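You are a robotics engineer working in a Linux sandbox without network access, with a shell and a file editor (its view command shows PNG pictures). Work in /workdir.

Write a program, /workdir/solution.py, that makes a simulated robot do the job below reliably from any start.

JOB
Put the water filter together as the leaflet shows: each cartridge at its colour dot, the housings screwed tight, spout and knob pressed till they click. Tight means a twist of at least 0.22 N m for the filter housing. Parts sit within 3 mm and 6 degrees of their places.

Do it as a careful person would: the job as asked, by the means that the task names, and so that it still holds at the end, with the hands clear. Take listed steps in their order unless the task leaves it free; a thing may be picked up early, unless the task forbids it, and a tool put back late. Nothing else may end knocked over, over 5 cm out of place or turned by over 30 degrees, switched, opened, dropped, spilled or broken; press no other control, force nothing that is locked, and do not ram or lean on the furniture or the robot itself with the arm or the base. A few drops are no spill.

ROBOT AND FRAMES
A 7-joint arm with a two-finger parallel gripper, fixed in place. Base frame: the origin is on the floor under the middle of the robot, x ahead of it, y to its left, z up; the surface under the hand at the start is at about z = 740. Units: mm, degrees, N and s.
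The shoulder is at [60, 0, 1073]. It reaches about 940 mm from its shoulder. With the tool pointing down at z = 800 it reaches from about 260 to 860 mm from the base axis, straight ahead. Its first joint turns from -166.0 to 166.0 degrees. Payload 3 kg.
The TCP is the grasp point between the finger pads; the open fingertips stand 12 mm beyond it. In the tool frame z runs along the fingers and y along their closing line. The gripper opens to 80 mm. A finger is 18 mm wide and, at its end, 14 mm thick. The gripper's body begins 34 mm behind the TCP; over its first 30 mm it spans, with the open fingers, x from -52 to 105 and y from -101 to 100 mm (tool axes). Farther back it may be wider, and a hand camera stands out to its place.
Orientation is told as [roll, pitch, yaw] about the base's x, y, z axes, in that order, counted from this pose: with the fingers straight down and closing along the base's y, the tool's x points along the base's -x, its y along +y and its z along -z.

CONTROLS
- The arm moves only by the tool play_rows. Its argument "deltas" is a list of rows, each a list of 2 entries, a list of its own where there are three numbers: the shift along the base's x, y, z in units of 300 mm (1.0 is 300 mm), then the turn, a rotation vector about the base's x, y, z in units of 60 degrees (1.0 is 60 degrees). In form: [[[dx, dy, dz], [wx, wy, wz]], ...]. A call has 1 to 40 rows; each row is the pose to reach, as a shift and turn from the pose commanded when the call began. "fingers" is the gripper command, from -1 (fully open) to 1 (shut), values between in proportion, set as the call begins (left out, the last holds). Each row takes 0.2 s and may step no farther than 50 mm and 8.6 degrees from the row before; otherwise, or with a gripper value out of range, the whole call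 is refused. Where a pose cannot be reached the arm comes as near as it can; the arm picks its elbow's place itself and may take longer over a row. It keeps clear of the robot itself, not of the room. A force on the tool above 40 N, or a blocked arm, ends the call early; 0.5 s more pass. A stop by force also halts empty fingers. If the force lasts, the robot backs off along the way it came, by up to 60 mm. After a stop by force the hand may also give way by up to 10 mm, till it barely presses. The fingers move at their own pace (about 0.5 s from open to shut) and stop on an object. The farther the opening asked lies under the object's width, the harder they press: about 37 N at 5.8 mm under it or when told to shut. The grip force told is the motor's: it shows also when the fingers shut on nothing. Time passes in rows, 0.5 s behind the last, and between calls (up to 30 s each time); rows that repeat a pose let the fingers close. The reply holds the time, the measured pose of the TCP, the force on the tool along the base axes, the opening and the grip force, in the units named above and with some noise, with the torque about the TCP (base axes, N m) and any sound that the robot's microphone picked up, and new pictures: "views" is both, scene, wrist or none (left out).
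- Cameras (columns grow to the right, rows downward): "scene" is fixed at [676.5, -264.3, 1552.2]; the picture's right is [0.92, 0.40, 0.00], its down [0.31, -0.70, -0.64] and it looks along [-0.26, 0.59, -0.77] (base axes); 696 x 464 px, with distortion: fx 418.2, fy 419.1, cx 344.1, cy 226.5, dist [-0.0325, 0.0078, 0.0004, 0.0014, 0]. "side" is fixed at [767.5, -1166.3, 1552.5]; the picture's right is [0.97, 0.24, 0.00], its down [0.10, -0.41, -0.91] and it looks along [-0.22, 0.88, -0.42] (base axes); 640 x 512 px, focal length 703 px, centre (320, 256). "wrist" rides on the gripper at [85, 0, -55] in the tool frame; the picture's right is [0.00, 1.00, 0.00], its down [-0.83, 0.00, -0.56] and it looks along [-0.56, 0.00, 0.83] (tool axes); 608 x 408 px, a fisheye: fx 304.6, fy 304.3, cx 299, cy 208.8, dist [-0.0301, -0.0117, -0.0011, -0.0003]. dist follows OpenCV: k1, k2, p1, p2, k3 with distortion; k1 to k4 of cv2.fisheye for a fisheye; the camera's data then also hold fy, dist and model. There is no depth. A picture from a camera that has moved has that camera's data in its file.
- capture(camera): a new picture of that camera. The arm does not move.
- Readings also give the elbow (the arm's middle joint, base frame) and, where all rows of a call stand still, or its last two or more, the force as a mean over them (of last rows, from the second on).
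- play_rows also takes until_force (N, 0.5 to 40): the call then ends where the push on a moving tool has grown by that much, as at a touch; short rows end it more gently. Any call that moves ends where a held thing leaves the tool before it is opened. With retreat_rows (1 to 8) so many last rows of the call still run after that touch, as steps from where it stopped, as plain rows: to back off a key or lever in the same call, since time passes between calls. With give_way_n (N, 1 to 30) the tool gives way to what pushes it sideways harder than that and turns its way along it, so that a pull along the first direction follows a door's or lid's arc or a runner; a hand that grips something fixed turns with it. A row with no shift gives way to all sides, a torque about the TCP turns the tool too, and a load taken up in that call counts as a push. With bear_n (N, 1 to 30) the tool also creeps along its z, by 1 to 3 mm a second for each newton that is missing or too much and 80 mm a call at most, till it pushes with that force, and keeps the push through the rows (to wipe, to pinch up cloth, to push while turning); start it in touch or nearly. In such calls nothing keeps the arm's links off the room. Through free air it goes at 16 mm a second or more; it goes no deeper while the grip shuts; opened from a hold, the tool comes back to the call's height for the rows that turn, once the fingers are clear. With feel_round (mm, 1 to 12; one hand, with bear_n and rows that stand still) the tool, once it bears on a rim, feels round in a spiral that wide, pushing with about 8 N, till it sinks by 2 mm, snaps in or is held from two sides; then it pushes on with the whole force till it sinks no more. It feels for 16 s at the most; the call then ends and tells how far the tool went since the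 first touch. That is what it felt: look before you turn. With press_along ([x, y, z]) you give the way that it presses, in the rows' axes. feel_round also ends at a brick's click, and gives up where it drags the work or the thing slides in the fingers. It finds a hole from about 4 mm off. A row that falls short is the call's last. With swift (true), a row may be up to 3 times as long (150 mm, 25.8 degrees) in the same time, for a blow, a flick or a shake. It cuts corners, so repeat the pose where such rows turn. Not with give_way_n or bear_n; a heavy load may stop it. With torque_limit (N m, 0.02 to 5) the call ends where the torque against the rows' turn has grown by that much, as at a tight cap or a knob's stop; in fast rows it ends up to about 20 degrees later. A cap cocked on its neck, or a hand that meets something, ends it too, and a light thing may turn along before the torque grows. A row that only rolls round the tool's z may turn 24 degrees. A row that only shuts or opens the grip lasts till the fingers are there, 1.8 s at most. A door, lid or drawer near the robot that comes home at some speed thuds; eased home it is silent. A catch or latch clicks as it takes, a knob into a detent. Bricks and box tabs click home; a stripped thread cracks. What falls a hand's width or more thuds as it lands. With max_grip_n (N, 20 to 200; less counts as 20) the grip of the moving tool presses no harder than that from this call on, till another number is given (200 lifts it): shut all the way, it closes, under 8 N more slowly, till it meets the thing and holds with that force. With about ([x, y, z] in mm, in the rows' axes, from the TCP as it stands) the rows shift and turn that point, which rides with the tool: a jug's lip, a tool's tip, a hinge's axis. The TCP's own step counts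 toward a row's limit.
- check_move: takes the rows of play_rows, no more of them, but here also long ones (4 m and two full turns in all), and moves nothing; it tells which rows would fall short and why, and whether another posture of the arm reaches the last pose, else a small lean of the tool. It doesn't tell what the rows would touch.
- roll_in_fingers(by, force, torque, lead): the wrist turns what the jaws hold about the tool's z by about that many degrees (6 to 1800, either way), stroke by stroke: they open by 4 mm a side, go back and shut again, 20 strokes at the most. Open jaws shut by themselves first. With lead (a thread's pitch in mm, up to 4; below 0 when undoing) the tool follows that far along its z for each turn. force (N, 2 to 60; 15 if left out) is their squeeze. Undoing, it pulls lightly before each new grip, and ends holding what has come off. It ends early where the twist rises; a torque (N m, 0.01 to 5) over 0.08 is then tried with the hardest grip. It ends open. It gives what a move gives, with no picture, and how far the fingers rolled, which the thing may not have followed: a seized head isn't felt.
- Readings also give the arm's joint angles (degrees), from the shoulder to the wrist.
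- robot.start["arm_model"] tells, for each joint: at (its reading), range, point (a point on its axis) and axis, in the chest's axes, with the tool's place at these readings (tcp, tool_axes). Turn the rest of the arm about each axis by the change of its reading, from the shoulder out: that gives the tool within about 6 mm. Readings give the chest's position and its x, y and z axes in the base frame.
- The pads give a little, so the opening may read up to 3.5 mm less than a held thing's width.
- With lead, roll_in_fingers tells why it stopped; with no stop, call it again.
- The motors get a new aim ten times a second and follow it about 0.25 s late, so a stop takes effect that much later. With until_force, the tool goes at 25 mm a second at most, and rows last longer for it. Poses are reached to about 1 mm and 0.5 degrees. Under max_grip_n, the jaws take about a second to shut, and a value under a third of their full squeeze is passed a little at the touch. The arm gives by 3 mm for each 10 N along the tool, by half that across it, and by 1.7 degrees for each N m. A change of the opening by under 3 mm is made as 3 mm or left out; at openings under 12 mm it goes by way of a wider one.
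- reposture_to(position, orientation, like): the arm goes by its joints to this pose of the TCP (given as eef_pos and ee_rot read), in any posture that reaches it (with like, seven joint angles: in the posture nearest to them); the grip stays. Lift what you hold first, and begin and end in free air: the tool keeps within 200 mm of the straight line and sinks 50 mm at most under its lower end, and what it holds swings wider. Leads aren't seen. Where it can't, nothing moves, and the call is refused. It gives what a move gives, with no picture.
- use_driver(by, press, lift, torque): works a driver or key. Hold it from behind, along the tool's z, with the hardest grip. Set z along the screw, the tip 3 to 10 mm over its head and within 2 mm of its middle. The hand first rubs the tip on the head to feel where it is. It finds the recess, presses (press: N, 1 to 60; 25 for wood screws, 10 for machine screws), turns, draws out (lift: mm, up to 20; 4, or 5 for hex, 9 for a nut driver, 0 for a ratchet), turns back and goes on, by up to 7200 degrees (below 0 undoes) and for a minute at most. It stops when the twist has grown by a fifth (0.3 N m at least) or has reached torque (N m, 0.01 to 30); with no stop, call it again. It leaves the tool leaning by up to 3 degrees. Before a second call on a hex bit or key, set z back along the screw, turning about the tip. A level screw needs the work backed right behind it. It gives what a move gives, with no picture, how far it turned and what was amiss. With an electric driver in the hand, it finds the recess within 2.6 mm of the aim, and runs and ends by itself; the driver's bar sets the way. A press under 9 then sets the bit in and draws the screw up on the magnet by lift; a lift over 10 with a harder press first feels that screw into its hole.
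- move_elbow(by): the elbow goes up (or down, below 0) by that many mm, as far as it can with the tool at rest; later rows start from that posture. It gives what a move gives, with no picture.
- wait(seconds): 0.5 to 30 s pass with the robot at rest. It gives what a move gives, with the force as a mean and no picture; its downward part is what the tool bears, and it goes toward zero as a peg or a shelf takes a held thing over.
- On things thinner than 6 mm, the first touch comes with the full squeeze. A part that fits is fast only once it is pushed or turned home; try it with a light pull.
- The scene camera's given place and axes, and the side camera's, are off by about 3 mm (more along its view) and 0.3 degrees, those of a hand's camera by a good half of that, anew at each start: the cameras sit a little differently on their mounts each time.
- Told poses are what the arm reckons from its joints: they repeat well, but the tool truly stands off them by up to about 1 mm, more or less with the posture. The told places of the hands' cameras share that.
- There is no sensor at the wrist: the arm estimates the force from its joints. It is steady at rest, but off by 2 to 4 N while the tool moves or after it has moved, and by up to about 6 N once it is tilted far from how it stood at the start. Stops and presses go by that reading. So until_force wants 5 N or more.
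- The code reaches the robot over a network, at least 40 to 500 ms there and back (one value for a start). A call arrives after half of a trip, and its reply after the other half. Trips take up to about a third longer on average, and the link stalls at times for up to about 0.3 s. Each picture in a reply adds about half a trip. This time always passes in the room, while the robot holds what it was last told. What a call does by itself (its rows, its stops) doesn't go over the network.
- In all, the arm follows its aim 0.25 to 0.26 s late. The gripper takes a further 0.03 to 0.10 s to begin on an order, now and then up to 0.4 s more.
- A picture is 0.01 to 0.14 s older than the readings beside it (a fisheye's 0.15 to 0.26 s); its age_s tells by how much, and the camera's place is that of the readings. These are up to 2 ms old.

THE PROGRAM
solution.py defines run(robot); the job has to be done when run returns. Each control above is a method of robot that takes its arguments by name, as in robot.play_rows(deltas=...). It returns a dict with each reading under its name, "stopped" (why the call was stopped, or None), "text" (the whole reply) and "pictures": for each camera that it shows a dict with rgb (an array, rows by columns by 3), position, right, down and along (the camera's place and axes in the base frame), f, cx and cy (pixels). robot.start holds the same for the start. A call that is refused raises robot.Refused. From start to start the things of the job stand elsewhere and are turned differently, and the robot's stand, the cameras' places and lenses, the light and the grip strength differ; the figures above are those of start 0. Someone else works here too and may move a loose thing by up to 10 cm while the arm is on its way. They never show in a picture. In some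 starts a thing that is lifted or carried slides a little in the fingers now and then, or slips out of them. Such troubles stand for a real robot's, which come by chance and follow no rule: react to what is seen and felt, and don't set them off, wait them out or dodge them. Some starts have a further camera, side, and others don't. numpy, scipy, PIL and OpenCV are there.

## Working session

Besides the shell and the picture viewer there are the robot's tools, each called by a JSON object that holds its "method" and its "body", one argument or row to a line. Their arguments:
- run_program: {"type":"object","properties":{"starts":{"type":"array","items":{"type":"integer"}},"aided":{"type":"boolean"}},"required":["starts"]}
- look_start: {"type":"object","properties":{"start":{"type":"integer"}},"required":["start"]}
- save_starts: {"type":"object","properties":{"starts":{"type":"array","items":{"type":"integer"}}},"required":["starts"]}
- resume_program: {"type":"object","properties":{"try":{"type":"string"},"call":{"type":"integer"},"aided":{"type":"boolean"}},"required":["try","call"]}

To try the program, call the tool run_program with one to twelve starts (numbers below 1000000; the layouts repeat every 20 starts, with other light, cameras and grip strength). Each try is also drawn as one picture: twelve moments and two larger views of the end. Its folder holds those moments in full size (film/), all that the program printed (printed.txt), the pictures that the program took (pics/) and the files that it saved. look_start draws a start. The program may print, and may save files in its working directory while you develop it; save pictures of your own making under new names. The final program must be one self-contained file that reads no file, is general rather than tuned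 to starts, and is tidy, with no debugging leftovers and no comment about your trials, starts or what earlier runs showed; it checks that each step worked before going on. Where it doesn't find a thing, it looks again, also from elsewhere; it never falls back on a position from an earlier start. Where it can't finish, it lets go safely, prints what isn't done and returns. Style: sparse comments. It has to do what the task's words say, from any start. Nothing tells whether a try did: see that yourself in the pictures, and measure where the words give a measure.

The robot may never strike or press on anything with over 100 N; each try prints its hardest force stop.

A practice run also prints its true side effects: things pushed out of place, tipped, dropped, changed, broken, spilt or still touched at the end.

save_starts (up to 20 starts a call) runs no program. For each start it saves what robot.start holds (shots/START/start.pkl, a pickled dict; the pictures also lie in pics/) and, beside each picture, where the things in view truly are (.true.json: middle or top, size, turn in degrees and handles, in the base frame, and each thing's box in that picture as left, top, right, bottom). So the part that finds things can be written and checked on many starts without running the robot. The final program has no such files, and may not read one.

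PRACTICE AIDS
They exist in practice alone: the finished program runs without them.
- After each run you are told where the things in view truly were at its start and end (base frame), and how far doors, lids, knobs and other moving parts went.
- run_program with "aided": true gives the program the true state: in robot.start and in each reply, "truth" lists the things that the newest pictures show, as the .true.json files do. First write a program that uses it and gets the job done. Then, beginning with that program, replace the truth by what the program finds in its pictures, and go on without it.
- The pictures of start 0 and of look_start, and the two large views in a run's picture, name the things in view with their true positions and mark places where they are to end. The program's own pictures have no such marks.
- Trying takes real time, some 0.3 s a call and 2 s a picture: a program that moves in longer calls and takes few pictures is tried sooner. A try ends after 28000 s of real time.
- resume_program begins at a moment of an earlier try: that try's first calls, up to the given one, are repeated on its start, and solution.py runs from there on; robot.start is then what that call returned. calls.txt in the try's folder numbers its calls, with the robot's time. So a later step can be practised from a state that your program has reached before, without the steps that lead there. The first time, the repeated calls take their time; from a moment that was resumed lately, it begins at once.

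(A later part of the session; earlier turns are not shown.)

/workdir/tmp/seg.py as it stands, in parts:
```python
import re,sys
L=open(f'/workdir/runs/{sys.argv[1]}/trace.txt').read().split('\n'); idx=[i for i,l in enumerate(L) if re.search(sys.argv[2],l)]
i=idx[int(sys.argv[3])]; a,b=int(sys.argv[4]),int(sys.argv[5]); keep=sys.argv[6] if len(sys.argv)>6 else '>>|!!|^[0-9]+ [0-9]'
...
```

View /workdir/runs/038_start537/film.png

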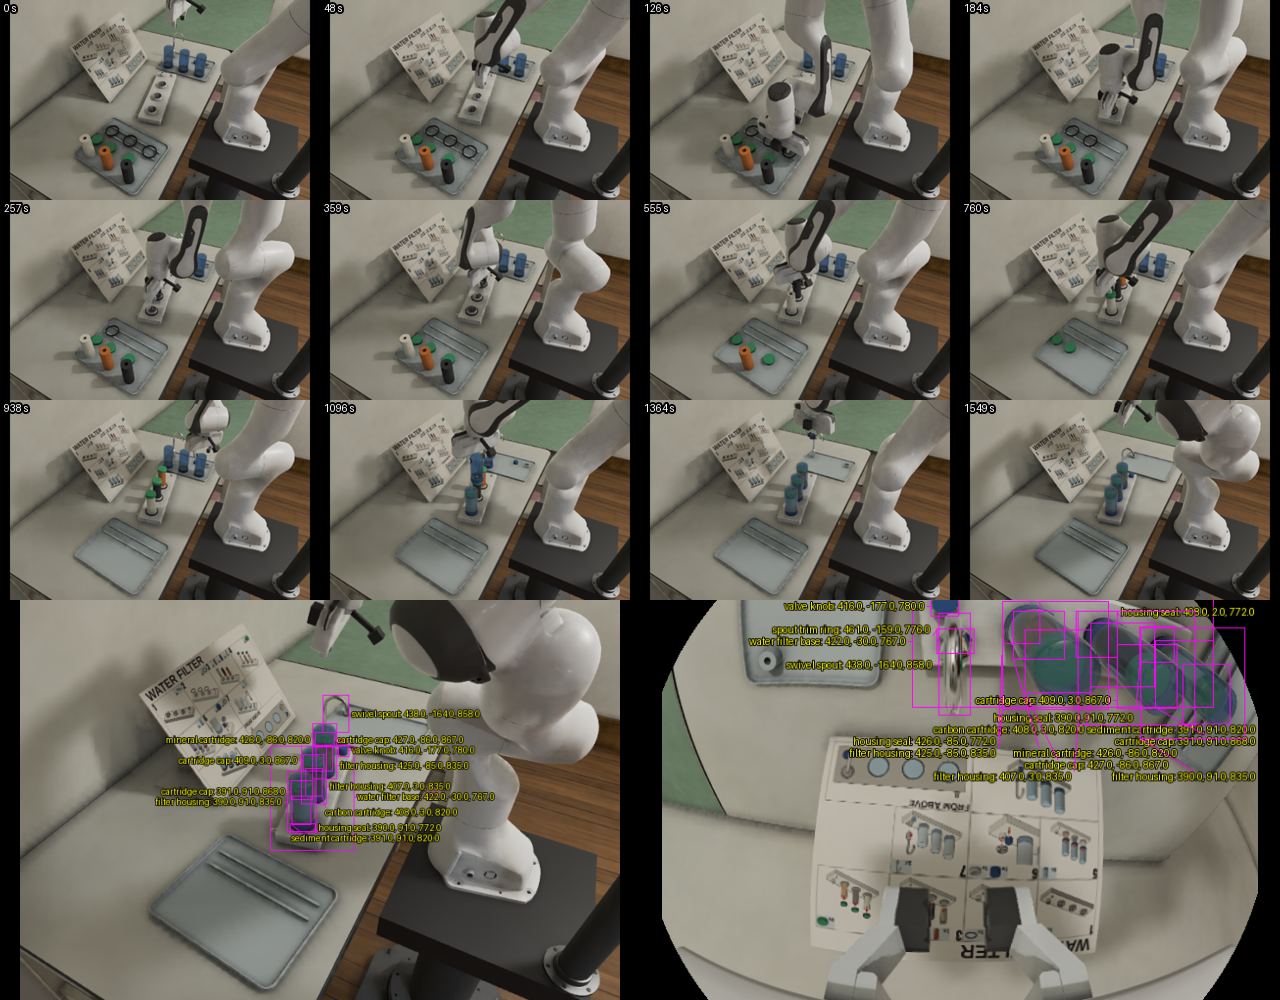

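```bash
cd /workdir; for f in runs/02[6-9]*/trace.txt runs/03[0-6]*/trace.txt; do awk -v f=$f '/^>> /{last=$2" "$3" "$4} /^>> install/{inst=$3" "$4} /STOP/ && !/touch/ && !/twist|torque|left the tool|slipp/{print f, inst, "|", last, "|", $0}' $f; done | sed -E 's/runs\///; s/\/trace.txt//; s/ j7 \S+//' | cut -c1-260 | head -20; sed -n '1,2p' runs/038_start537/calls.txt; awk '{print $4}' runs/038_start537/calls.txt | sort | uniq -c
```

```text
027_start12 housing (-125.0, | bring housing (-125.0, | 524 1092.9 7 {'bear_': 10, 'feel_': 3}  [386.2, 305.1, 890.4] [0.8, 1.1, 22.1] F [0.7, 2.5, -1.9] M -0.11 gap 53.8 37.3 STOP row 7: it sank and bears again, or is held from two sides
027_start12 housing (-125.0, | bring housing (-125.0, | 534 1119.7 7 {'bear_': 10, 'feel_': 3}  [384.4, 303.5, 890.7] [0.9, 1.6, 22.4] F [-0.6, -0.4, 0.7] M -0.25 gap 53.8 37.7 STOP row 7: it sank and bears again, or is held from two sides
027_start15 seal (-35.0, | let_go cpu 39 | 99 263.5 3  g13.5 [371.9, 338.1, 797.2] [-0.1, -0.9, 21.9] F [1.8, -0.6, 1.9] M 0.04 gap 6.5 0.2 STOP row 1: the force on the tool passed its limit at 40 N (the readings ar
027_start15 carbon cartridge | push_down carbon cartridge | 343 888.7 7 {'bear_': 6}  [381.2, 314.0, 882.0] [0.0, 0.1, 41.9] F [0.1, -2.5, 0.4] M 0.12 gap 3.1 0.1 STOP row 7: the force on the tool passed its limit at 40 N (the readings ar
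027_start19 seal (-125.0, | push_down seal (-125.0, | 69 196.9 7 {'bear_': 18}  [425.1, -58.0, 786.4] [0.1, -0.1, 1.4] F [-0.4, 0.1, 2.0] M -0.11 gap 49.7 0.0 STOP row 3: the force on the tool passed its limit at 40 N (the readings ar
027_start19 seal (-35.0, | let_go cpu 36 | 92 255.1 3  g13.5 [445.8, -128.9, 796.5] [0.4, -0.2, -43.8] F [-0.8, -0.4, 1.3] M -0.16 gap 13.5 0.0 STOP row 1: the force on the tool passed its limit at 40 N (the readings ar
027_start19 seal (55.0, | push_down seal (55.0, | 161 400.5 7 {'bear_': 18}  [430.6, -237.4, 786.4] [-0.1, 0.0, -18.7] F [-0.1, 1.2, 1.4] M -0.11 gap 49.7 0.0 STOP row 4: the force on the tool passed its limit at 40 N (the readings ar
027_start6 seal (-35.0, | bring seal (-35.0, | 146 400.4 3 {'until': 8}  [460.2, -68.1, 796.2] [-0.7, 0.1, 26.9] F [-1.3, -1.1, 2.9] M -0.07 gap 4.3 33.4 STOP row 3: the force on the tool passed its limit at 40 N (the readings ar
028_start16 knob (143.1, | take knob cpu | 794 1821.8 9 {'until': 8}  [541.5, 223.3, 777.2] [-0.5, 33.4, 134.4] F [-1.8, 0.1, 1.1] M 0.11 gap 34.9 0.0 STOP row 4: the arm was blocked
028_start16 knob (143.1, | take knob cpu | 795 1823.3 9 {'until': 8}  [545.3, 221.9, 774.2] [-1.3, 33.8, 134.0] F [-1.3, 0.5, 0.7] M -0.06 gap 34.9 0.0 STOP row 5: the arm was blocked (hand on something outside)
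028_start16 knob (143.1, | take knob cpu | 796 1825.5 8 {'until': 8}  [546.5, 210.7, 777.2] [-1.5, 33.9, 134.0] F [-0.7, 1.2, -1.3] M 0.04 gap 34.9 0.2 STOP row 4: the arm was blocked (hand on something outside)
028_start16 knob (143.1, | take knob cpu | 797 1828.2 10 {'until': 8}  [545.8, 207.6, 772.4] [-1.3, 33.9, 133.8] F [-0.2, 0.6, -0.1] M 0.09 gap 34.9 0.0 STOP row 7: the arm was blocked (hand on something outside)
028_start6 trim ring | fasten trim ring | 662 1430.9 7 {'bear_': 14}  [471.4, -216.5, 783.6] [-0.2, -8.4, 136.1] F [0.6, -0.3, 4.0] M 0.13 gap 34.9 32.8 STOP row 5: the force on the tool passed its limit at 48 N (the readings ar
033_start1 seal (55.0, | centre_seal (55.0, 0.0) | 166 439.9 11 {'until': 8}  [465.9, -190.7, 785.2] [-0.2, 0.0, -4.3] F [1.1, -0.8, 1.6] M 0.01 gap 74.0 0.1 STOP row 11: the force on the tool passed its limit at 40 N (the readings a
034_start1 mineral cartridge | inspect mineral cartridge | 827 2696.5 3   [461.0, -191.4, 882.6] [-0.1, 0.2, -23.5] F [0.2, 0.9, -1.6] M 0.02 gap 1.9 0.0 STOP row 1: the force on the tool passed its limit at 40 N (the readings ar
036_start222 housing (-125.0, | regrip cpu 42 | 450 948.3 33 {'bear_': 6, 'torqu': 0.3}  [314.6, 378.2, 884.4] [0.1, 0.2, -6.4] F [0.6, -0.2, 3.0] M 0.13 gap 55.0 30.9 STOP row 29: the arm was blocked (arm near the robot's body)
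036_start222 housing (-125.0, | regrip cpu 42 | 459 962.8 8 {'bear_': 6, 'torqu': 0.3}  [314.7, 378.5, 884.1] [0.1, 0.1, -41.8] F [1.5, -1.3, 4.8] M 0.05 gap 55.0 31.0 STOP row 4: the arm was blocked (arm near the robot's body)
1 4.1 s play_rows
2 4.9 s play_rows
    700 play_rows
```

View /workdir/runs/038_start474/film.png

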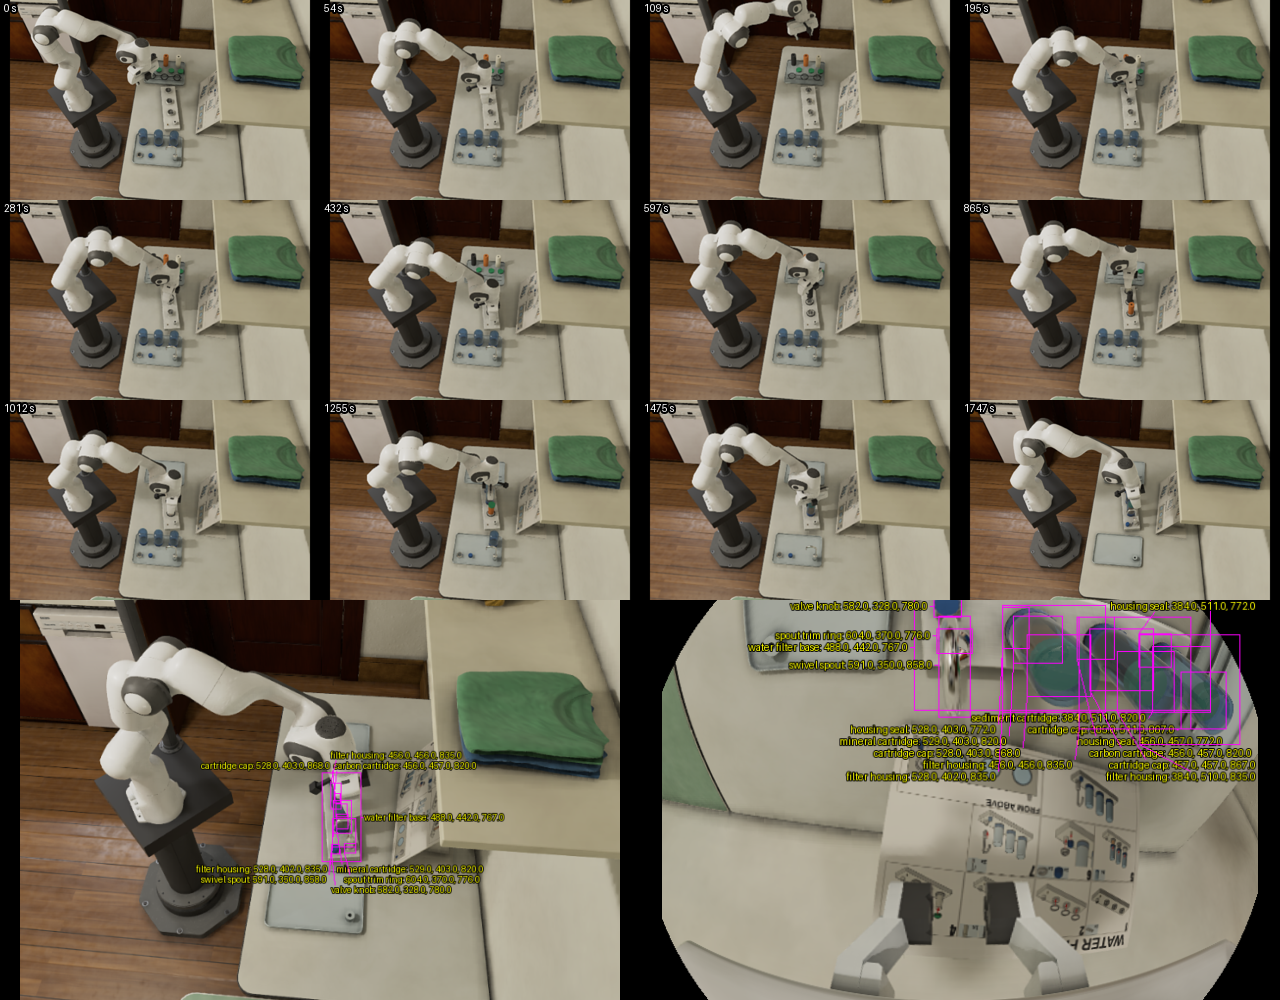

